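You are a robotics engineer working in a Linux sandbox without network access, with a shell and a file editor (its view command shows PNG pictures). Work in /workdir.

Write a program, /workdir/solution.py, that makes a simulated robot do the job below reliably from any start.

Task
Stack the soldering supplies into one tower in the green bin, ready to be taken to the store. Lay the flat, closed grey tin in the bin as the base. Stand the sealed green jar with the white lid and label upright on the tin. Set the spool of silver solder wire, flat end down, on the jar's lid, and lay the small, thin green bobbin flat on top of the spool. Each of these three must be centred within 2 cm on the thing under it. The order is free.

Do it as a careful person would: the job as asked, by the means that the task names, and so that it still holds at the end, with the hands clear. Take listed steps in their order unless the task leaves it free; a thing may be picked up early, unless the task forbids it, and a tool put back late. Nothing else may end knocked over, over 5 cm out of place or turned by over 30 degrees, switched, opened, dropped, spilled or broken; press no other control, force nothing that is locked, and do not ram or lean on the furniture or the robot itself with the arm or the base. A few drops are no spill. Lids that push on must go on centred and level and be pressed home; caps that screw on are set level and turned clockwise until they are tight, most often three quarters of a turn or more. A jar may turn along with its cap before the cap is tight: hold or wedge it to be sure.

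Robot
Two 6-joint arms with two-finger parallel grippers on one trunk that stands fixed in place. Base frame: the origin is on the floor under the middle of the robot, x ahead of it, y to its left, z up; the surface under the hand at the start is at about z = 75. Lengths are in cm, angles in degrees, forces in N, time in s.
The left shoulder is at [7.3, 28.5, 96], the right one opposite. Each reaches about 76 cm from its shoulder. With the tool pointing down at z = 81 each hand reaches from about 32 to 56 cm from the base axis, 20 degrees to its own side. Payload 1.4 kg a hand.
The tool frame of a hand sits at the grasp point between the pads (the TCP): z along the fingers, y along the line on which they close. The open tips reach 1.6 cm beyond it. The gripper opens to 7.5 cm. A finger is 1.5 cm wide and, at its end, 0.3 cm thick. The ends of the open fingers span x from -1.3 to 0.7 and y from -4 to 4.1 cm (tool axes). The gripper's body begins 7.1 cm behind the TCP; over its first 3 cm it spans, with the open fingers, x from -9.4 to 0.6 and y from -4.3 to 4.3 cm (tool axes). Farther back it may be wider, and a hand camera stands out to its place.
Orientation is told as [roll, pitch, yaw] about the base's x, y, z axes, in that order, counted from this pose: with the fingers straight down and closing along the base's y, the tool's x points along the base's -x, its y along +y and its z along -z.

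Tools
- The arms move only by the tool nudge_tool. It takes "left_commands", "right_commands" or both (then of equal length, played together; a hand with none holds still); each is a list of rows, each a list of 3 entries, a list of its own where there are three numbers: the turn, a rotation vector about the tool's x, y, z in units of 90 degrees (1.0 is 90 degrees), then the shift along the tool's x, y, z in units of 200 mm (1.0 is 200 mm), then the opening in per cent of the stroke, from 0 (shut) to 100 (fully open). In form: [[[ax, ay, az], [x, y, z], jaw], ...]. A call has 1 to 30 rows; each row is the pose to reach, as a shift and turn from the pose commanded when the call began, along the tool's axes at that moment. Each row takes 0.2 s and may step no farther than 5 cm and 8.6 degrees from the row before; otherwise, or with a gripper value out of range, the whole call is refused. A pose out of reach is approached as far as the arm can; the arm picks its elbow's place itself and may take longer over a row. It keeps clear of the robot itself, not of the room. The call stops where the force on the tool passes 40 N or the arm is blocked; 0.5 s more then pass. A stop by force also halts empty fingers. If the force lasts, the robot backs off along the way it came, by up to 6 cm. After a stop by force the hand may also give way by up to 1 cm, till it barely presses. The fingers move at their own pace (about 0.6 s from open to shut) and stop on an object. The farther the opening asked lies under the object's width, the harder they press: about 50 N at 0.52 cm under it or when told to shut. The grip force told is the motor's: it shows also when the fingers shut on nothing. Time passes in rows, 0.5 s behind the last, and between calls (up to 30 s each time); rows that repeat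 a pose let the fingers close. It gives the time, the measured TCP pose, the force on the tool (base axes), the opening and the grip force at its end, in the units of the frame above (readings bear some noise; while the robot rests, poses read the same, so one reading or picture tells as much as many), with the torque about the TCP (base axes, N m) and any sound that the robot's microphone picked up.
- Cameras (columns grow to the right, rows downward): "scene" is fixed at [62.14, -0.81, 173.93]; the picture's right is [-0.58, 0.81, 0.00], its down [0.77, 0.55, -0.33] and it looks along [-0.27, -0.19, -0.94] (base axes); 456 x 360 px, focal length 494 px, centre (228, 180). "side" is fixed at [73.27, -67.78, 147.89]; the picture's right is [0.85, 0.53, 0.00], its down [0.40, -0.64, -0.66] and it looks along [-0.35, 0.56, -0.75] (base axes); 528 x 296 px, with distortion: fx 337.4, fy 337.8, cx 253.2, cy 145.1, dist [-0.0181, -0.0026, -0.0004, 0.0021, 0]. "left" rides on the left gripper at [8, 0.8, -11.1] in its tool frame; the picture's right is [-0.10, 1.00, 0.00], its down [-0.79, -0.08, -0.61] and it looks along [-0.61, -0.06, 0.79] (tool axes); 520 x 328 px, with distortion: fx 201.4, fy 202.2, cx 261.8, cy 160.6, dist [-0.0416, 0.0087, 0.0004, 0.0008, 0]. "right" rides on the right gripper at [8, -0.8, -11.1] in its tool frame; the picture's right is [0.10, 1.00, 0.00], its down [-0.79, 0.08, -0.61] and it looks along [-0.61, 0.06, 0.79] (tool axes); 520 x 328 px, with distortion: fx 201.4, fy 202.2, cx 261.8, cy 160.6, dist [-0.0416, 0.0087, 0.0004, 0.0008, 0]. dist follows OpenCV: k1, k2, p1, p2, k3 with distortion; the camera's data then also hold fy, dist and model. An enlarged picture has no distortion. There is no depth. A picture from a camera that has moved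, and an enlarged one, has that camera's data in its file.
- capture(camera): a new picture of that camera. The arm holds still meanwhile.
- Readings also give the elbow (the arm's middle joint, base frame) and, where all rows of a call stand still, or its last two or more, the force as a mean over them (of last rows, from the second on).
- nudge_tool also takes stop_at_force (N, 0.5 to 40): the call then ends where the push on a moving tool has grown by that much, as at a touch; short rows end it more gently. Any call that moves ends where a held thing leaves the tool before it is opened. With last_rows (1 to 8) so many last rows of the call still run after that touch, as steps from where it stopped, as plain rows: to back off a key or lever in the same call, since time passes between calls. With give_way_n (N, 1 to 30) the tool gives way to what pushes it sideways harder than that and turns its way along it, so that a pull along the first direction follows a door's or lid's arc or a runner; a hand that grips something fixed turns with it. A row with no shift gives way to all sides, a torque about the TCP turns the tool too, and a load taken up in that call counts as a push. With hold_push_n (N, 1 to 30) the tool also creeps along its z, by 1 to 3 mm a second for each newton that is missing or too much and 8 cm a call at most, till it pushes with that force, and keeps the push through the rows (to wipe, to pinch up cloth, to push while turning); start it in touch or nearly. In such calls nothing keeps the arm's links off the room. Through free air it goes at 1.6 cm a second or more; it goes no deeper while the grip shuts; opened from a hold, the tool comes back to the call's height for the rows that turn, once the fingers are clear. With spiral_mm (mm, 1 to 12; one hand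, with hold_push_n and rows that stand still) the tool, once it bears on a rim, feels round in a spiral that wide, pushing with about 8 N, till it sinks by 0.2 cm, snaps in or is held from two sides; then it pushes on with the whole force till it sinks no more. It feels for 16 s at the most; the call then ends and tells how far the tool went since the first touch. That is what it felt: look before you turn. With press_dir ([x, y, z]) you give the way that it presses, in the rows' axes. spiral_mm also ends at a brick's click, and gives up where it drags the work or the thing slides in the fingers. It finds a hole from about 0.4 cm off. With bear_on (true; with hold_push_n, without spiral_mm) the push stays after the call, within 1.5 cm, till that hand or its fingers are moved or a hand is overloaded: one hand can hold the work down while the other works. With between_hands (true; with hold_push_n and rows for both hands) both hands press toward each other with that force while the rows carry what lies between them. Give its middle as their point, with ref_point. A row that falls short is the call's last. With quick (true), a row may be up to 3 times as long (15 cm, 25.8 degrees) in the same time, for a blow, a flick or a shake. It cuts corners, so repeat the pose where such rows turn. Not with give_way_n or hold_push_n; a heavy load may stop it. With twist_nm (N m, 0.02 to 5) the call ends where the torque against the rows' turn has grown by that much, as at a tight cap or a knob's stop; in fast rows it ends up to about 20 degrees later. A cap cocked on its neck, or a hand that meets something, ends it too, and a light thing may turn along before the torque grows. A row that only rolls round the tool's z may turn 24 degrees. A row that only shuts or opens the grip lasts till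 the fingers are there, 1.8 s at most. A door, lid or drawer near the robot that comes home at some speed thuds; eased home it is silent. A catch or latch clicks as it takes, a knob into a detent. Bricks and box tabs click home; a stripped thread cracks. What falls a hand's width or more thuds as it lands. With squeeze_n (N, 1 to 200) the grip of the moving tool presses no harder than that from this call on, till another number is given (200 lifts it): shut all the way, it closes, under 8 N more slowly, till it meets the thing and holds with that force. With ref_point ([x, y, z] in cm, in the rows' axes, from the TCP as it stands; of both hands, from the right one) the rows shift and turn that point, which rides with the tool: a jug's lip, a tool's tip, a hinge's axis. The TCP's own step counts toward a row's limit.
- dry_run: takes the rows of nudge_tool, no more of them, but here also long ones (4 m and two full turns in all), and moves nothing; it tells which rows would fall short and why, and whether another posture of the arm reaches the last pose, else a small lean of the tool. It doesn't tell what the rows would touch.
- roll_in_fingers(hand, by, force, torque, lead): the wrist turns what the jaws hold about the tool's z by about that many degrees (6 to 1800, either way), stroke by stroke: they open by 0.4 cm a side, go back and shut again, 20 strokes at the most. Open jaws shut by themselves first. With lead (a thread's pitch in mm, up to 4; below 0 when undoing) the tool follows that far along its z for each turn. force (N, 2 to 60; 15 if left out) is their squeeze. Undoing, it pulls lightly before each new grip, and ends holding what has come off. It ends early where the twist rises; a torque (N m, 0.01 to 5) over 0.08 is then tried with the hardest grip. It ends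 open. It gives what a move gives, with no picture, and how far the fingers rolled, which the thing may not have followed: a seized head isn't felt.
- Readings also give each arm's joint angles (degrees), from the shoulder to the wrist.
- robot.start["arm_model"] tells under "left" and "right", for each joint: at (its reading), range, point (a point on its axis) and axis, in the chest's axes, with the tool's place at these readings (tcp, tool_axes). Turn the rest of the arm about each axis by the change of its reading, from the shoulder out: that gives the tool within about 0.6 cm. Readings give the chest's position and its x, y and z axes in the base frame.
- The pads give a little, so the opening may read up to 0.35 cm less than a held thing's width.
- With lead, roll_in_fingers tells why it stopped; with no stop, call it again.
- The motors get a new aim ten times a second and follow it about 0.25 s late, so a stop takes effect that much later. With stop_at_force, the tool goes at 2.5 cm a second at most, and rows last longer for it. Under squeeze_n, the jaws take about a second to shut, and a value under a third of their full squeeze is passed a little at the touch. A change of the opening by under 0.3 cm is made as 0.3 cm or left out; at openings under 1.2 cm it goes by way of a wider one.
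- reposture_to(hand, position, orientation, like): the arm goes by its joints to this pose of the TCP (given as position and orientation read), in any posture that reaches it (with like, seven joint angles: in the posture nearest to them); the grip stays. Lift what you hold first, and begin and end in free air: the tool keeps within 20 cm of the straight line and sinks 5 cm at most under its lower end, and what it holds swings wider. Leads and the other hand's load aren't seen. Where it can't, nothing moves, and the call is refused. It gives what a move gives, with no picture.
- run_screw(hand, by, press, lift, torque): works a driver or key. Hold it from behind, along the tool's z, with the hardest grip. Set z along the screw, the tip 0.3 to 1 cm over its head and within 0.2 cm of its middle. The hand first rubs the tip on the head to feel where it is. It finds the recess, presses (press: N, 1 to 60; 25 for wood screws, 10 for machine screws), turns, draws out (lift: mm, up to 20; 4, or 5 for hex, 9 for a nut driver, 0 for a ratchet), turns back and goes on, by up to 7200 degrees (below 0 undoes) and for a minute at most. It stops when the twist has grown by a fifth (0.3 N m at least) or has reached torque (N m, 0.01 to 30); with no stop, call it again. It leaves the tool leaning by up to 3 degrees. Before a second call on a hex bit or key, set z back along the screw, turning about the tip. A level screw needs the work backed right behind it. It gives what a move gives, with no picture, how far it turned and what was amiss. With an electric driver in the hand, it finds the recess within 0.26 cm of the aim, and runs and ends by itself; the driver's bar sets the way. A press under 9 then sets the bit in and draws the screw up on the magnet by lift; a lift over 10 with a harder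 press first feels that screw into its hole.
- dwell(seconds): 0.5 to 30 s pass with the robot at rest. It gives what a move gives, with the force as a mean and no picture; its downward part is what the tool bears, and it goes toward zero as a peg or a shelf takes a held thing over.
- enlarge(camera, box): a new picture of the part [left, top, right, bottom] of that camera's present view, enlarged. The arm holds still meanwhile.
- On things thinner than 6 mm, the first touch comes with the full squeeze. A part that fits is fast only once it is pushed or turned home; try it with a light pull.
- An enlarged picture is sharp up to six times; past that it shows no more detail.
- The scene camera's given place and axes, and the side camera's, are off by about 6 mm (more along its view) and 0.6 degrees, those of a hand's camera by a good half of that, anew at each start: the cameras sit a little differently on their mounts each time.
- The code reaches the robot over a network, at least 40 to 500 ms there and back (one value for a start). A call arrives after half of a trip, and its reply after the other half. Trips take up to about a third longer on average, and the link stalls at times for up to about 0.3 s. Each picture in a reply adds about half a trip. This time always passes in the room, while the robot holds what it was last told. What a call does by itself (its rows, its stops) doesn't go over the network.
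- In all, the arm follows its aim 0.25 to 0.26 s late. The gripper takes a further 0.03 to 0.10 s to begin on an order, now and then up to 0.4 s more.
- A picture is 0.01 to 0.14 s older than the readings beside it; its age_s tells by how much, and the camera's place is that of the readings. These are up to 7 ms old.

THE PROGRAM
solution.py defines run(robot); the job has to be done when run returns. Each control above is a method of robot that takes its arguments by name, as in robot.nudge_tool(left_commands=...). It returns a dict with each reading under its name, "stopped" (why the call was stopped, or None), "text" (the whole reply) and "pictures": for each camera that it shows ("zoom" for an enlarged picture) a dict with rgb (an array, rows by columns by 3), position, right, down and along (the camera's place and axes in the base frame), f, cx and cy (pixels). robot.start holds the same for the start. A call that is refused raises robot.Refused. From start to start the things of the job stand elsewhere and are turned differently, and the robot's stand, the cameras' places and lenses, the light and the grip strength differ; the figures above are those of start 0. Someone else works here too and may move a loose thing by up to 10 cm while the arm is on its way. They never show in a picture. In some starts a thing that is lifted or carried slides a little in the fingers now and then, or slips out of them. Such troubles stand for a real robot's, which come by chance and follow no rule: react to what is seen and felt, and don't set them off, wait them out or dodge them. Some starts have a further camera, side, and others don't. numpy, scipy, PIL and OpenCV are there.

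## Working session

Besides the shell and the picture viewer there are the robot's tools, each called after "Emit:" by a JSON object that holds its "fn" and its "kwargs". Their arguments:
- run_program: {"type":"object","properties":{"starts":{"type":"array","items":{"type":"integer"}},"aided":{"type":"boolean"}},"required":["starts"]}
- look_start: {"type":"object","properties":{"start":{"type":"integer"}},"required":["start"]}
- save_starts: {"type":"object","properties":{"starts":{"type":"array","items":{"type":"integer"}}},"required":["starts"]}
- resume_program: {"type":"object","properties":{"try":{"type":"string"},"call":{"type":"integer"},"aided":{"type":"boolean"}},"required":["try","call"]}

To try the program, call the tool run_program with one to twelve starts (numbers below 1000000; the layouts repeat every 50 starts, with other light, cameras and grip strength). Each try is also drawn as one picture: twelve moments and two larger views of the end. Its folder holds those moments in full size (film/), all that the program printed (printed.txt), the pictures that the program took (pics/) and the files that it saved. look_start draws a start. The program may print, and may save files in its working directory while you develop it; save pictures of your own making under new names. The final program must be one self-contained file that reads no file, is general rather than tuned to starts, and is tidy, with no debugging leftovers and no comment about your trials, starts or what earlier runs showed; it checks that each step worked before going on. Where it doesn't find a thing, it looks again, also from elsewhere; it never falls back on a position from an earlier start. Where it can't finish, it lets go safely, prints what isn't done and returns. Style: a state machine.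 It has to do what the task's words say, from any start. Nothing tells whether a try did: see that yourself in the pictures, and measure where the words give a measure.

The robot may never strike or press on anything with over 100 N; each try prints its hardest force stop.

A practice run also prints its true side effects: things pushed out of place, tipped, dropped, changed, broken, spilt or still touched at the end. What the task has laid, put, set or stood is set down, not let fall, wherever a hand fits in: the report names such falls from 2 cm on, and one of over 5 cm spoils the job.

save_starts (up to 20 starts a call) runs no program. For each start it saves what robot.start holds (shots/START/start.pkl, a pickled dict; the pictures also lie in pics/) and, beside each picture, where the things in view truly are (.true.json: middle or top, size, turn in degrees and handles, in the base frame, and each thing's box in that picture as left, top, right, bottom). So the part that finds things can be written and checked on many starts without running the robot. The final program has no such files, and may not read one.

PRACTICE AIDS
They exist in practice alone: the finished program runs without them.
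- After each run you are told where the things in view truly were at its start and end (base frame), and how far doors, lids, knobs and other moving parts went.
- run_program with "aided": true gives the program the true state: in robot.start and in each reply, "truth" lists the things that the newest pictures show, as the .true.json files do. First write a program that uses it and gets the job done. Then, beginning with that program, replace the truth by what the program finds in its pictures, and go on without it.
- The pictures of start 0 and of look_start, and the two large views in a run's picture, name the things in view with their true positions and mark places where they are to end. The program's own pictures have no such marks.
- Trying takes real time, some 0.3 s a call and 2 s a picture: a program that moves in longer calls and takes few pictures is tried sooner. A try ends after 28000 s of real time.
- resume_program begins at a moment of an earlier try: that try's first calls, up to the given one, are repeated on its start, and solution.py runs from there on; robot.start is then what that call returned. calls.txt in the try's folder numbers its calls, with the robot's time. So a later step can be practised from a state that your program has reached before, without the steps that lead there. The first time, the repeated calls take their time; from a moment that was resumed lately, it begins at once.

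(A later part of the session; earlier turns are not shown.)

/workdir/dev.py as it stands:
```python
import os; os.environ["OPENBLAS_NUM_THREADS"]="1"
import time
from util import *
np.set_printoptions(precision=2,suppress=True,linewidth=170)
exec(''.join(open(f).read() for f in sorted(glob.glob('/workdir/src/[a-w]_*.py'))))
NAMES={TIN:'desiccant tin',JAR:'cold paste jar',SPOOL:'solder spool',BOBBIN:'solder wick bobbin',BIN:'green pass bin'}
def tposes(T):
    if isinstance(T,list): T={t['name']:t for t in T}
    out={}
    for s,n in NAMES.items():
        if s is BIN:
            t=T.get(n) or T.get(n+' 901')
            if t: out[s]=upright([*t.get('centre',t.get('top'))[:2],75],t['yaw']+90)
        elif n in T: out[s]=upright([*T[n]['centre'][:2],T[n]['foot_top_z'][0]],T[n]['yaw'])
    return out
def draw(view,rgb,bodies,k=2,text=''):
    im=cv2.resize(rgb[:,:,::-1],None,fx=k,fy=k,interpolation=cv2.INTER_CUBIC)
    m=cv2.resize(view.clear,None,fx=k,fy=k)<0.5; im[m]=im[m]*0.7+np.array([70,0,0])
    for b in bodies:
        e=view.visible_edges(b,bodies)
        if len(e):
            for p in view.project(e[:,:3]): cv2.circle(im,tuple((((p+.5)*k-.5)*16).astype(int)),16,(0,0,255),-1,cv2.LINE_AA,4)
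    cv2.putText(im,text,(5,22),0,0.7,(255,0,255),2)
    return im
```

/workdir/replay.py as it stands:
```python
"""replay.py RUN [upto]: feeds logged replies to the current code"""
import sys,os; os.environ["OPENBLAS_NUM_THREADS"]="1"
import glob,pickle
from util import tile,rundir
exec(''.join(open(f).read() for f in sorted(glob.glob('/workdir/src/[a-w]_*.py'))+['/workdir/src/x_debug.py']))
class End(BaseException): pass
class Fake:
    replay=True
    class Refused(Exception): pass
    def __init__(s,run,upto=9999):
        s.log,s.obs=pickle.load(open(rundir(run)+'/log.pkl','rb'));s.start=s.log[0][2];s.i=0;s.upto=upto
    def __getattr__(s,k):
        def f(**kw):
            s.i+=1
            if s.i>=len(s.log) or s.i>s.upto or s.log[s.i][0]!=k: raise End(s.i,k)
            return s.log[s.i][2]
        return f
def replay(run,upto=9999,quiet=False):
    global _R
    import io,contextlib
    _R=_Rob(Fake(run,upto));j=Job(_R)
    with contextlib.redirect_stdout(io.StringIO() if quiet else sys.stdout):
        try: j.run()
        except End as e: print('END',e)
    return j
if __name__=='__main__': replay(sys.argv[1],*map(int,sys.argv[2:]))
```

View /workdir/runs/012_start31/film.png

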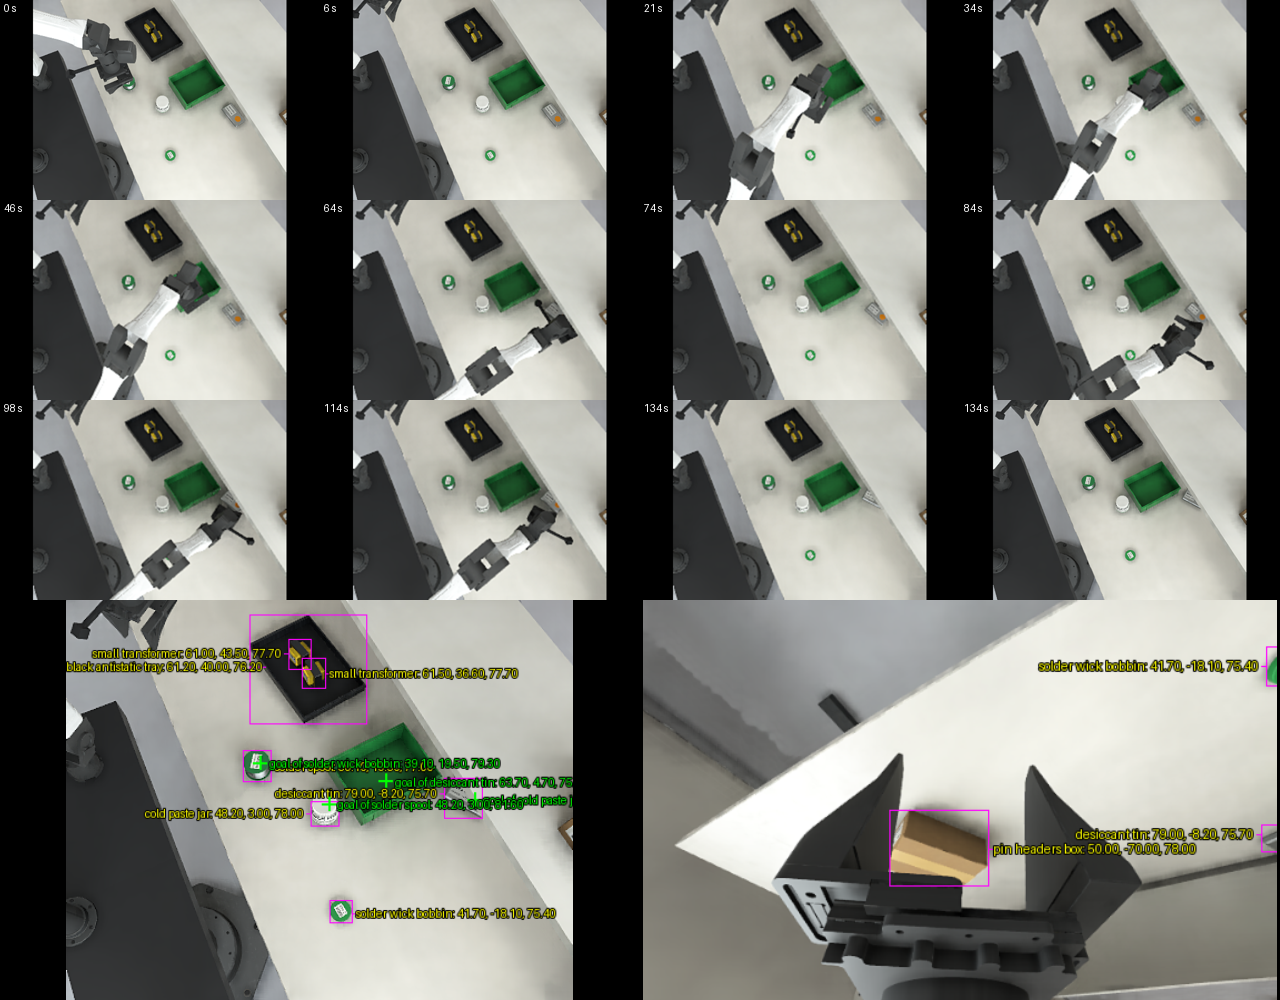

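```bash
cd /workdir && sed -n '/tin: push/,$p' runs/012_start31/printed.txt | head -40 | cut -c1-230; cat rshow.py | head -50
```

```text
right hand, tin: push it to where it can be gripped
[choose -> APPROACH] t=46 cpu=9 cost 53.1 take [ 77. -17.  76. -92.   0.  60.] leave [ 68. -18.  76. -92.   0.  60.]
  #26 r to(3) [ 67.7 -18.7  86.9 -91.6   0.   60. ] err [-0.   0.  -0.1] 0.4 lead [ 0.3 -0.3 -0.1] [ 0.1 -0.6 -0.7]
  #27 look [ 0.5  0.4 -0. ] [0.6 0.  0.3] tin m1.00 s0.8 e-0.4,+0.4
  #28 r to(2) [ 77.4 -17.1  79.8 -92.2   0.   60. ] err [0.3 0.2 1.3] 1.8 lead [-0.2 -0.3 -2. ] [-0.7  2.4  0.2]
  #29 r to(1) [ 77.4 -17.1  78.5 -92.2   0.   60. ] err [1.1 0.3 2.5] 3.4 lead [-1.2 -0.6 -4.5] [-1.4  5.7 -0.2]
  #30 look [-0.1 -0.2 -0.2] [-0.1  0.1 -0. ] tin m0.82 s0.6 e+0.2,+1.0
[rake -> CHOOSE] t=58 cpu=10
right hand, tin: push it to where it can be gripped
[choose -> APPROACH] t=58 cpu=12 cost 53.9 take [ 79. -20.  76. 118.   0. -60.] leave [ 77. -14.  76. 118.   0. -60.]
APPROACH: no clear way for the right hand
  #32 jaws 7.5 -> 7.48 F0.0 z80.80
  #33 r to(1) [ 78.4 -17.   82.8 -93.1  -1.5  63.2] err [-0.2 -0.1 -0.9] 0.8 lead [ 0.1 -0.2  1.2] [-0.1 -0.5 -0.3]
  #34 jaws 7.5 -> 7.52 F0.2 z81.85
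  #35 look [-0.   0.  -0.2] [-0.1  0.1  0. ] tin m0.80 s0.6 e+0.4,+0.9
  #36 r to(3) [ 26. -50.  95. -35.   5.   0.] err [-0.2  0.1 -0.1] 0.4 lead [-0.2 -0.   0.2] [-0.4  0.1  0.4]
  #38 look [ 0.2  0.  -0.2] [-0.  -0.1  0. ] bin m0.89 s1.0 | tra m0.78 s1.0 | spo m0.65 s1.0 e-0.4,+0.9 | bob m0.94 s1.0 e-0.3,+0.8 | tin m0.98 s0.4 e-0.2,+0.9 | jar m0.71 s1.0 e-0.4,+0.7
  #38 look [-0.4  0.9  0.1] [0.  0.2 0.2] bin m0.86 s1.0 | tra? m0.00 s0.1 | spo m0.78 s1.0 e-0.3,+0.8 | bob m0.80 s1.0 e-0.3,+0.8 | tin m0.93 s0.9 e-0.3,+0.9 | jar m0.77 s1.0 e-0.3,+0.7
[survey -> CHOOSE] t=74 cpu=15 front 24.2 bin[63.3  5.5 75. ] tra[60.3 41.1 75. ] spo[38.9 20.5 75. ] bob[ 41.4 -17.3  75. ] tin[ 76.9 -13.6  75. ] jar[47.8  3.7 75. ] mounts [[7.93, 0.7, -11.28], [7.56, -0.97, -10.99]]
right hand, tin: push it to where it can be gripped
[choose -> APPROACH] t=74 cpu=18 cost 54.0 take [ 76. -21.  76. 118.   0. -60.] leave [ 76. -14.  76. 118.   0. -60.]
  #39 r to(1) [ 65.9 -22.   86.9 118.    0.  -60. ] err [-0.1  0.  -0. ] 0.2 lead [ 0.3 -0.1 -0.1] [-0.1 -0.3  0. ]
  #40 look [ 0.7 -0.   0.2] [ 1.  -0.4  1. ] bin m0.98 s0.6 e-0.4,+0.9 | tra m0.93 s0.5 | tin m0.92 s1.0 e-0.0,+0.9
  #41 r to(2) [ 75.4 -20.7  79.8 117.8  -0.  -60. ] err [-0.2  0.2  0. ] 0.3 lead [ 0.1 -0.1 -0.7] [-0.2  0.7 -0.2]
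  #42 r to(1) [ 75.4 -20.7  78.5 117.8  -0.  -60. ] err [0.2 0.  0.8] 0.4 lead [-0.1 -0.1 -1.5] [-0.5  1.1 -0.2]
  #43 look [-0.1  0.  -0. ] [-0.   0.1  0.1] tin m0.93 s1.0 e+0.1,+0.9
  #44 jaws 0.0 -> 0.00 F0.0 z78.50
  #45 r to(1) [ 75.5 -20.7  78.1 118.    0.  -60. ] err [-0.1  0.  -0.2] 0.6 lead [ 0.1 -0.1 -0.4] [ 0.  -0.1 -0. ]
  #46 r to(1) [ 75.5 -20.7  77.  118.    0.  -60. ] err [ 0.   0.  -0.1] 0.3 lead [ 0.1 -0.1 -0.4] [ 0.1 -0.4  0.1]
  #47 r to(1) [ 75.5 -20.7  76.4 118.    0.  -60. ] err [ 0.2 -0.   0.3] 0.8 lead [-0.1 -0.1 -0.7] [0.1 0.3 0.1]
  #48 r to(1) [ 76.4 -13.9  76.7 118.6  -0.7 -60.7] err [ 0.4 -0.4  0.5] 1.3 lead [-0.4  0.3 -1.3] [-0.   1.6  0.1]
  #49 r to(1) [ 76.8 -14.3  81.3 119.5  -1.7 -61.9] err [-0.2  0.1 -0.6] 0.5 lead [-0.   0.1  1. ] [ 0.2 -0.2  0. ]
  #50 r to(2) [ 62.8 -17.5  84.9 118.    0.  -42. ] err [-0.1  0.  -0.1] 0.3 lead [0.3 0.1 1.1] [-0.1 -1.1 -0.1]
  #51 look [-0.2 -0.2  0.1] [-0.4  0.2 -0.3] bin m0.85 s0.2 e-0.4,+1.0 | bob m1.00 s0.5 e-0.2,+0.8 | tin m0.96 s1.0 e-0.3,+0.9
[check -> CHOOSE] t=102 cpu=19 tin[77.3 -8.  75. ]
right hand, tin: push it to where it can be gripped
[choose -> APPROACH] t=102 cpu=22 cost 55.0 take [ 74. -14.  76. 122.   0. -60.] leave [ 77. -12.  76. 122.   0. -60.]
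  #52 r to(1) [ 67.  -15.7  86.9 122.1   0.  -60. ] err [-0.   0.  -0.2] 0.4 lead [ 0.3 -0.1  0. ] [ 0.4 -0.5 -0. ]
  #53 look [-0.   0.2  0.1] [ 0.2 -0.1  0.2] bin m0.92 s0.6 e-0.4,+1.0 | tra m1.00 s0.5 | tin m0.96 s1.0 e-0.2,+0.9
  #54 r to(1) [ 73.9 -14.2  79.8 122.3   0.  -60. ] err [-0.1  0.1  0.1] 0.3 lead [ 0.1 -0.3 -0.7] [-0.4  0.2 -0.2]
"""rshow.py RUN call...: replays with current code, draws what was fitted"""
import sys,os
exec(open('replay.py').read().replace("if __name__","if 0 and __name__"))
import cv2
def draw(view,rgb,bodies,k=2,text=''):
    im=cv2.resize(rgb[:,:,::-1],None,fx=k,fy=k,interpolation=cv2.INTER_CUBIC)
    m=cv2.resize(view.clear,None,fx=k,fy=k)<0.5; im[m]=im[m]*0.7+np.array([70,0,0])
    for b in bodies:
        e=view.visible_edges(b,bodies)
        if len(e):
            for p in view.project(e[:,:3]): cv2.circle(im,tuple((((p+.5)*k-.5)*16).astype(int)),16,(0,0,255),-1,cv2.LINE_AA,4)
    return im
ns=list(map(int,sys.argv[2:]));j=replay(sys.argv[1],max(ns),True);log=_R.log
S={s.name:s for s in list(globals().values()) if isinstance(s,Shape) and hasattr(s,'name')}
ims=[];K=float(os.environ.get('K',1.5 if len(sys.argv)<7 else 1.1))
for n in ns:
    pic=list(log[n][2]['pictures'].values())[0];v=View(pic);B=[]
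    for o in _OBS:
        if o[0]==n:
            v.pose=o[1];v.clear=np.unpackbits(o[2])[:v.clear.size].reshape(v.clear.shape).astype(np.float32);B=[Body(S[a],p) for a,p,c in o[3]]
    im=draw(v,pic['rgb'],B,K)
    if 'CROP' in os.environ: x0,y0,x1,y1=(np.array(eval(os.environ['CROP']))*K).astype(int);im=im[y0:y1,x0:x1].copy()
    cv2.putText(im,str(n),(5,22),0,0.7,(255,0,255),2);ims.append(im)
cv2.imwrite('pics/a.png',tile(ims,int(os.environ.get('N',1 if len(ims)==1 else 2 if len(ims)<5 else 3))))
```

```bash
cd /workdir && cat show.py; cat t_held.py; cat mk_held.py
```

```text
"""show.py RUN call...: draws what was fitted; CROP=x0,y0,x1,y1 K=zoom"""
from dev import *
import sys
log,obs=pickle.load(open(rundir(sys.argv[1])+'/log.pkl','rb'))
S={s.name:s for s in globals().values() if isinstance(s,Shape) and hasattr(s,'name')}
ims=[];K=float(os.environ.get('K',1.5 if len(sys.argv)<7 else 1.1))
for n in map(int,sys.argv[2:]):
    pic=list(log[n][2]['pictures'].values())[0];v=View(pic);B=[]
    for o in obs:
        if o[0]==n:
            v.pose=o[1];v.clear=np.unpackbits(o[2])[:v.clear.size].reshape(v.clear.shape).astype(np.float32);B=[Body(S[a],p) for a,p,c in o[3]]
    im=draw(v,pic['rgb'],B,K)
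    if 'CROP' in os.environ: x0,y0,x1,y1=(np.array(eval(os.environ['CROP']))*K).astype(int);im=im[y0:y1,x0:x1].copy()
    cv2.putText(im,str(n),(5,22),0,0.7,(255,0,255),2);ims.append(im)
cv2.imwrite('pics/a.png',tile(ims,int(os.environ.get('N',1 if len(ims)==1 else 2 if len(ims)<5 else 3))))
from dev import *
import sys
H=pickle.load(open('held.pkl','rb'));S={s.name:s for s in TOWER}
def hview(h):
    v=View(h['pic'],h['tint']);v.pose=h['mount']
    for side in (-1,1): v.blank((FINGER_HULL+[0,h['opening']/2,0])*[1,side,1],2)
    v.blank(PALM_HULL,4);return v
class FH: pass
def exam(h,v,grip):
    f=FH();f.load=S[h['shape']];f.grip=grip;f.pose=h['pose'];b=Hand.examine_load(f,v);return f.grip,b
def one(i):
    h=H[i];v=hview(h);g,b=exam(h,v,h['grip']);rng=np.random.default_rng(i);res=[]
    def err(a,c): return np.linalg.norm(a[:3,3]-c[:3,3]),np.degrees(np.arccos(min(1,a[:3,2]@c[:3,2])))
    for k in range(4):
        a=rng.normal(0,.6);down=-h['pose'][2,:3]*[1,0,1];way=Rotation.from_rotvec([0,a,0]).apply(down)
        g2=inverse(nudged(np.r_[way*rng.uniform(.3,1.0),0,np.radians(rng.uniform(-14,14)),0],np.array([0,0,.8])))@g
        res.append(err(exam(h,v,g2)[0],g))
    return i,err(g,h['grip']),b.match,res
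if __name__=='__main__':
  if sys.argv[1:] and sys.argv[1].isdigit():
    ims=[]
    for i in map(int,sys.argv[1:]):
        h=H[i];v=hview(h);s=S[h['shape']];b=v.fit(s,h['grip'],(.15,.1,.15,1.5,1.5,1.5),slack=.2,hinge=np.array([0,0,.8]))
        ims.append(draw(v,h['pic']['rgb'],[b],4)[260:860,780:1320].copy());cv2.putText(ims[-1],'%d m%.2f'%(i,b.match),(5,22),0,0.7,(255,0,255),2)
    cv2.imwrite('pics/a.png',tile(ims,3))
  else:
    import multiprocessing as mp
    R=mp.Pool(2).map(one,[i for i in range(len(H)) if not sys.argv[1:] or H[i]['shape'] in sys.argv[1:]])
    for n in S:
        r=[x for x in R if H[x[0]]['shape']==n]
        if not r: continue
        e=np.array([x[3] for x in r])
        print(n,len(r),'match',np.percentile([x[2] for x in r],[0,10,50]).round(2),'false',[(x[0],round(x[1][0],1).item(),round(x[1][1])) for x in r if x[1][0]>.45 or x[1][1]>4],'recover cm',np.percentile(e[...,0],[50,90,100]).round(2),'deg',np.percentile(e[...,1],[50,90,100]).round(1),'worst',[r[k][0] for k in np.argsort([x[2] for x in r])[:3]])
"""collects held views: mk_held.py RUN..., using each run's own solution.py"""
import sys,glob,pickle,io,contextlib,os
os.environ["OPENBLAS_NUM_THREADS"]="1"
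class End(BaseException): pass
class Fake:
    class Refused(Exception): pass
    def __init__(s,d): s.log,_=pickle.load(open(d+'/log.pkl','rb'));s.start=s.log[0][2];s.i=0
    def __getattr__(s,k):
        def f(**kw):
            s.i+=1
            if s.i>=len(s.log) or s.log[s.i][0]!=k: raise End()
            return s.log[s.i][2]
        return f
def one(d):
    G={'__name__':'__main__'};exec(open(d+'/solution.py').read(),G);F=Fake(d);G['_R']=G['_Rob'](F);j=G['Job'](G['_R']);out=[];ex=G['Hand'].examine_load;st={}
    def e(h,view):
        if st.get('g') is not h.grip: st['g0']=h.grip.copy()
        out.append(dict(d=d[5:],n=F.i,shape=h.load.name,pic=F.log[F.i][2]['pictures'][h.name],tint=view.tint,mount=view.pose.copy(),opening=h.opening,grip=st['g0'],pose=h.pose))
        r=ex(h,view);st['g']=h.grip;return r
    G['Hand'].examine_load=e
    with contextlib.redirect_stdout(io.StringIO()):
        try: j.run()
        except End: pass
    print(d,F.i,len(F.log),len(out));return out
if __name__=='__main__':
    import multiprocessing as mp
    H=pickle.load(open('held.pkl','rb')) if os.path.exists('held.pkl') else []
    for o in mp.Pool(2).map(one,[d for r in sys.argv[1:] for d in sorted(glob.glob('runs/%03d_start*'%int(r)))]): H+=o
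    pickle.dump(H,open('held.pkl','wb'))
```

```bash
cd /workdir && head -30 src/x_exp2.py src/x_exp3.py src/x_exp4.py | cut -c1-200; cat src/d_arm.py
```

```text
==> src/x_exp2.py <==
def run(robot):
    R=H(robot,'right');L=H(robot,'left')
    L.go(tool_pose([30,38,96,10,10]))
    R.go(tool_pose([36,-42,88,0,0]))
    for j in (100,66,33,0,100):
        R.jaw=j;R.go(R.cmd);snap(robot,R)
    for yaw in (-90,-45,0,45,90):
        R.go(tool_pose([40,-28,84,yaw,0]))
        snap(robot,R)
        zoom(robot,R,'side',R.pose[:3,3]+[0,0,12],18)
        zoom(robot,R,'scene',R.pose[:3,3]+[0,0,12],18)
    for s in ([52,-16,90,15,10],[52,-16,90,15,25],[52,-16,90,15,40],[52,-16,90,50,25],[52,-16,90,-25,25],[56,-16,88,15,35],[60,-16,86,15,45],[50,-16,92,15,25],[37,-17.8,87,20,0],[37,-17.8,87,20,20],[3
        R.go(tool_pose(s));snap(robot,R)
    R.go(tool_pose([50,-42,82,-10,25]))
    for z in np.arange(79,74.9,-0.3): R.go(tool_pose([50,-42,z,-10,25]),tag='down')
    for z in np.arange(75.4,79,0.6): R.go(tool_pose([50,-42,z,-10,25]),tag='up')
    for x in (50.3,50.6,50.9,50.6,50.3,50): R.go(tool_pose([x,-42,79,-10,25]),tag='x')
    for y in (.3,.6,.9,.6,.3,0): R.go(tool_pose([50,-42+y,79,-10,25]),tag='y')
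    R.go(tool_pose([50,-42,75,-10,25]),step=.4,stop_at_force=6,tag='touch');print(R.r['text'])
    for s in ([35,-4,86,-40,10],[45,-5,92,-40,25],[50,-10,90,-40,35]):
        L.go(tool_pose(s));snap(robot,L)
    pickle.dump(LOG,open('log.pkl','wb'))

==> src/x_exp3.py <==
def tr(robot):
    r=robot.capture(camera='scene')
    t=[t for t in r['truth'] if 'tin' in t['name']]
    if not t: t=[t for t in robot.capture(camera='right')['truth'] if 'tin' in t['name']]
    t=t[0];print('   TIN',t['centre'],t['yaw'],t['tilt']);return np.array(t['centre']),t['yaw']
def run(robot):
    h=H(robot,'right');L=H(robot,'left')
    L.go(tool_pose([30,42,96,10,10,0]));h.go(tool_pose([30,-42,96,-10,10,0]))
    h.go(tool_pose([52,-18,88,15,38,0]));h.go(tool_pose([60,-14,82,15,38,0]))
    for turn,lean,bank,off,dz,hook in ((-90,0,60,0,3.5,0),(0,40,0,0,4,0),(-90,0,60,3,1.5,4),(0,40,0,3,1.6,5)):
        c,yaw=tr(robot);b=np.degrees(np.arctan2(c[1]+30,c[0]-6))
        n=np.sign(heading(yaw+90)@heading(b))*heading(yaw+90)
        p=c-off*np.sign(heading(yaw)@heading(b))*heading(yaw)+(hook or 1.5)*n;p[2]=76.4
        s=spots_at(p,b+turn,lean,bank);s[:3]-=1.6*tool_pose(s)[:3,2];s[2]+=.3
        h.jaw=0;d=n if hook else heading(b)
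        h.go(tool_pose(s+[0,0,3,0,0,0]))
        for z in np.linspace(0,-dz,2): h.go(tool_pose(s+[0,0,z,0,0,0]),step=.5,tag='down')
        snap(robot,h)
        for k in range(1,3): h.go(tool_pose(s+[*(-(2.5 if hook else 1.8)*k*d)[:2],z,0,0,0]),step=.5,tag='drag');tr(robot)
        h.go(shifted(h.cmd,[0,0,7]))
    tr(robot)
    pickle.dump(LOG,open('log.pkl','wb'))

==> src/x_exp4.py <==
MOST_TROUBLES=0
_fin=Job.finish
def fin(self):
    h=self.hands[1];r=self.robot
    def dr(): print('DRY',{k:v for k,v in r.dry_run(right_commands=[[[0,0,0],[0,0,0],100*h.jaw/7.5]]).items() if k!='truth'},'aim',h.aim[:3,3],'read',h.read[:3,3])
    dr()
    if h.load:
        h.shift(np.array([0,0,75.0-h.pose[2,3]]))
        h.set_jaws(7.5);print(_R.last['text'][-200:]);h.load=None
    h.shift(8*UP)
    h.follow(spots_at([50,-37,88],0,10),3,hold_lead=0)
    h.follow(spots_at([66,-37,92],0,10),3,hold_lead=0)
    h.play([shifted(h.aim,[-3*k,0,0]) for k in range(1,7)]);print('after oor',twist_between(h.read,h.aim))
    o=Rotation.from_matrix(h.read[:3,:3]@TOOL_AT_ZERO).as_euler('xyz',degrees=True)
    out=r.reposture_to(hand='right',position=h.read[:3,3].tolist(),orientation=o.tolist(),like=_R.last['right_joint angles']);print(out['text'][-300:]);h.aim=h.read;h.take_readings(out)
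    h.follow(spots_at([50,-37,88],0,10),3,hold_lead=0)
Job.finish=fin


# ---------------------------------------------------------------------------
# The arms: kinematics and outer shape
# ---------------------------------------------------------------------------

STROKE = 7.5
SHOULDER_OFFSET, UPPER_ARM, FOREARM, FOREARM_BEND = 2.0, 26.4, 25.22, 13.76
WRIST_LINK, WRIST_IN_TOOL = 7.4, np.array([-4.4, 0.0, -16.63])
LONGEST_STRETCH = 50.7
FINGER_TIP = np.array([[0.65, 1.6], [-0.45, 1.55]])  # its two corners: tool x, z

# Spheres that stand for a finger: tool x, distance outside its pad, tool z, radius.
FINGER_SPHERES = np.array([
    [0.45, 0.15, 1.4, 0.2], [-0.35, 0.15, 1.35, 0.2], [0.35, 0.2, 0.6, 0.3], [-1.0, 0.2, 0.6, 0.3],
    [0.3, 0.3, -0.3, 0.4], [-1.8, 0.3, -0.3, 0.4], [0.2, 0.4, -1.3, 0.5], [-1.2, 0.4, -1.3, 0.5],
    [-2.6, 0.4, -1.3, 0.5], [0.0, 0.6, -2.4, 0.75], [-1.7, 0.6, -2.4, 0.7], [-3.3, 0.6, -2.4, 0.7],
    [-0.2, 0.9, -3.7, 1.05], [-2.4, 0.9, -3.7, 1.0], [-4.6, 0.9, -3.7, 1.0], [-0.4, 1.2, -5.4, 1.4],
    [-3.0, 1.2, -5.4, 1.3], [-5.5, 1.2, -5.4, 1.3], [-7.9, 1.2, -5.6, 1.3]])
# Spheres for the gripper's body and the camera on its stalk (left hand): tool x, y, z, radius.
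PALM_SPHERES = np.vstack([
    grid([-8.2, -5.7, -3.1, -0.6], [-3.1, 0, 3.1], [-8.4], [1.7]), grid([-2.4, -0.4], [-2, 0, 2], [-6.5], [1.0]),
    grid([-4.4], [0], [-12, -15, -18], [3.2]), grid([0.5, 2, 3.5, 5, 6.5], [0.6], [-12.2], [0.9]),
    [[-8.0, 0, -11, 2.0], [8.7, 0.85, -12.0, 1.8]]])
# Spheres for the wrist's motors: outward, sideways, along the link from the wrist's middle, radius.
WRIST_SPHERES = np.vstack([grid([5.7, 8.6], [-1.3, 1.3], [-1.4, 1.4], [2.1]),
                           [[3.0, 0, -4.5, 2.6], [0, 0, -7.4, 4.2]]])
# Corners that enclose a finger (y counted from its pad) and the gripper's body.
FINGER_HULL = np.array([[0.65, 0, 1.6], [-0.6, 0, 1.6], [0.65, 0.3, 1.6], [0.62, 2.4, -5.2], [0.62, 2.4, -6.4],
                        [0.62, 0, -6.4], [-6.0, 0, -4.5], [-7.6, 0, -6.4], [-2.4, 0, -0.2]])
PALM_HULL = grid([-9.4, 0.6], [-6.2, 6.2], [-10, -6.8])


def tip_depth(lean):
    """How far the fingertips reach below the TCP."""
    lean = np.radians(np.asarray(lean))[..., None]
    return (FINGER_TIP[:, 0] * np.sin(lean) + FINGER_TIP[:, 1] * np.cos(lean)).max(-1)


class Posture:
    """The joints of an arm for a stack of tool poses."""

    def __init__(self, base, poses):
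        self.poses = poses
        x, z = poses[:, :3, 0], poses[:, :3, 2]
        self.wrist = carry(poses, WRIST_IN_TOOL[None])[:, 0]
        out = unit((self.wrist - base) * [1, 1, 0])
        self.hinge = np.cross(UP, out)
        self.link = unit(z - dot(z, self.hinge)[:, None] * self.hinge)
        self.knuckle = np.cross(self.link, self.hinge)
        self.cuff = self.wrist - WRIST_LINK * self.link
        self.base, self.shoulder = base, base + SHOULDER_OFFSET * out
        span = self.cuff - self.shoulder
        self.stretch = np.linalg.norm(span, axis=1)

        def corner(a, b, opposite):
            return np.degrees(np.arccos(np.clip((a * a + b * b - opposite ** 2) / (2 * a * b), -1, 1)))

        def pitch(v):
            return np.degrees(np.arctan2(dot(v, out), v[:, 2]))

        lift = pitch(span) - corner(UPPER_ARM, self.stretch, FOREARM)
        bend = 180 - corner(UPPER_ARM, FOREARM, self.stretch) + FOREARM_BEND
        nod = wrap(pitch(self.link) - lift - bend)
        swing = np.degrees(np.arcsin(np.clip(dot(z, self.hinge), -1, 1)))
        self.roll = np.degrees(np.arctan2(dot(np.cross(x, -self.knuckle), z), dot(x, -self.knuckle)))
        lift_rad = np.radians(lift)[:, None]
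        self.elbow = self.shoulder + UPPER_ARM * (np.sin(lift_rad) * out + np.cos(lift_rad) * UP)
        self.spare_angle = np.min([lift + 40, 118 - lift, 170 - bend, 88 - abs(nod), 80 - abs(swing),
                                   118 - abs(self.roll)], axis=0)

    @property
    def spare(self):
        """How far inside its reach the arm is (about cm; below zero it cannot get there)."""
        return np.minimum(LONGEST_STRETCH - self.stretch, (self.spare_angle - 3) / 4)

    def spheres(self, side, opening):
        """Centres (poses x spheres x 3) and radii; the fingers' spheres come first."""
        finger = FINGER_SPHERES + [0, opening / 2, 0, 0]
        hand = np.vstack([finger, finger * [1, -1, 1, 1], PALM_SPHERES * [1, side, 1, 1]])
        wrist = carry(frame(self.knuckle, self.hinge, self.link, self.wrist), WRIST_SPHERES[:, :3])
        part = np.linspace(0, 0.8, 5)[:, None]
        links = [a[:, None] + part * (b - a)[:, None] for a, b in ((self.elbow, self.cuff), (self.elbow, self.shoulder))]
        centres = np.concatenate([carry(self.poses, hand[:, :3]), wrist, links[0], links[1][:, 1:4]], axis=1)
        return centres, np.r_[hand[:, 3], WRIST_SPHERES[:, 3], 7.0, 7.0, 6.2, 5.4, 4.6, 4.5, 4.5, 4.5]

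    def jacobian(self):
        """Shift and turn of the first tool pose for a turn of each joint."""
        tcp = self.poses[0, :3, 3]
        axes = np.array([UP, self.hinge[0], self.hinge[0], self.hinge[0], self.knuckle[0], self.poses[0, :3, 2]])
        points = np.array([self.base, self.shoulder[0], self.elbow[0], self.cuff[0], self.wrist[0], self.wrist[0]])
        return np.hstack([np.cross(axes, tcp - points), axes]).T
```

```bash
cd /workdir && sed -n '/cost 13.4/,/survey/p' runs/012_start35/printed.txt | cut -c1-200; python3 show.py 12/35 $(sed -n '/cost 13.4/,/not under/p' runs/012_start35/printed.txt | grep look | sed -E 's/ *#([0-9]+).*/\1/'); cp pics/a.png pics/b.png; K=3 CROP=150,40,370,240 python3 show.py 12/21 90 93
```

```text
[choose -> APPROACH] t=110 cpu=21 cost 13.4 take [ 74. -15.  77. -95.   0.  52.] leave [ 69. -17.  77. -95.   0.  52.]
  #61 r to(1) [ 70.5 -15.4  86.9 -95.1   0.   52. ] err [-0.4 -0.5  0.4] 3.0 lead [ 0.5  0.6 -1. ] [-1.7  2.7  1. ]
  #62 look [ 0.1 -0.  -0.2] [-0.1  0.4  0.3] bob m0.94 s0.2 e+0.1,+0.3 | bin? m1.00 s0.2 e+0.0,+0.3 | tin m0.89 s0.8 e+0.1,+0.2
  #63 r to(1) [ 74.4 -14.6  80.  -95.3   0.   52. ] err [ 0.  -0.3  1. ] 3.5 lead [-0.1  0.5 -1.7] [-2.1  3.4  1.5]
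  #64 r to(1) [ 74.4 -14.6  78.7 -95.3   0.   52. ] err [1. 0. 2.] 2.9 lead [-1.   0.4 -3.7] [-2.6  6.3  1.8]
  #65 look [0. 0. 0.] [0. 0. 0.] bin? m1.00 s0.1 e+0.0,+0.3 | tin? m0.78 s0.1 e-0.4,-0.0
RAKE: the tin is not under the hand
  #67 jaws 7.5 -> 7.45 F0.1 z80.67
  #68 r to(1) [ 75.4 -14.6  82.7 -96.7  -1.3  54.8] err [-0.  -0.1  1. ] 3.5 lead [0.2 0.6 0. ] [-1.2  2.5  1.2]
  #69 jaws 7.5 -> 7.46 F0.0 z83.70
  #70 look [ 0.  0. -0.] [0.  0.  0.1] bin? m0.95 s0.1 e+0.0,+0.3 | tin m0.76 s0.3 e-0.7,-0.2
  #71 r to(2) [ 26. -50.  95. -35.   5.   0.] err [-1.4  0.4 -2.2] 3.1 lead [-0.3  0.   0.1] [-0.4  0.2  0. ]
  #73 look [-0.2  0.3 -0.1] [-0.2  0.1 -0.2] bob m0.94 s1.0 e-0.0,+0.3 | spo m0.70 s1.0 e-0.0,+0.1 | bin m0.88 s0.7 | tin m0.96 s0.4 e+0.0,+0.2 | tra m0.84 s0.5 | jar m0.83 s1.0 e+0.1,+0.2
  #73 look [ 0.3  0.3 -0.2] [-0.5  0.2 -0.1] bob m0.97 s1.0 e+0.1,+0.3 | spo m0.65 s1.0 e-0.1,+0.2 | bin m0.94 s1.0 | tin m0.87 s1.0 e+0.0,+0.3 | tra m0.99 s1.0 | jar m0.68 s1.0 e+0.0,+0.1
[survey -> CHOOSE] t=134 cpu=22 front 30.0 bob[ 56.1 -18.5  75. ] spo[60.4 14.4 75. ] bin[62.  -2.8 75. ] tin[ 70.6 -18.9  75. ] tra[70.4 34.4 75. ] jar[43.5 -0.5 75. ] mounts [[7.72, 0.92, -10.05], [
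```

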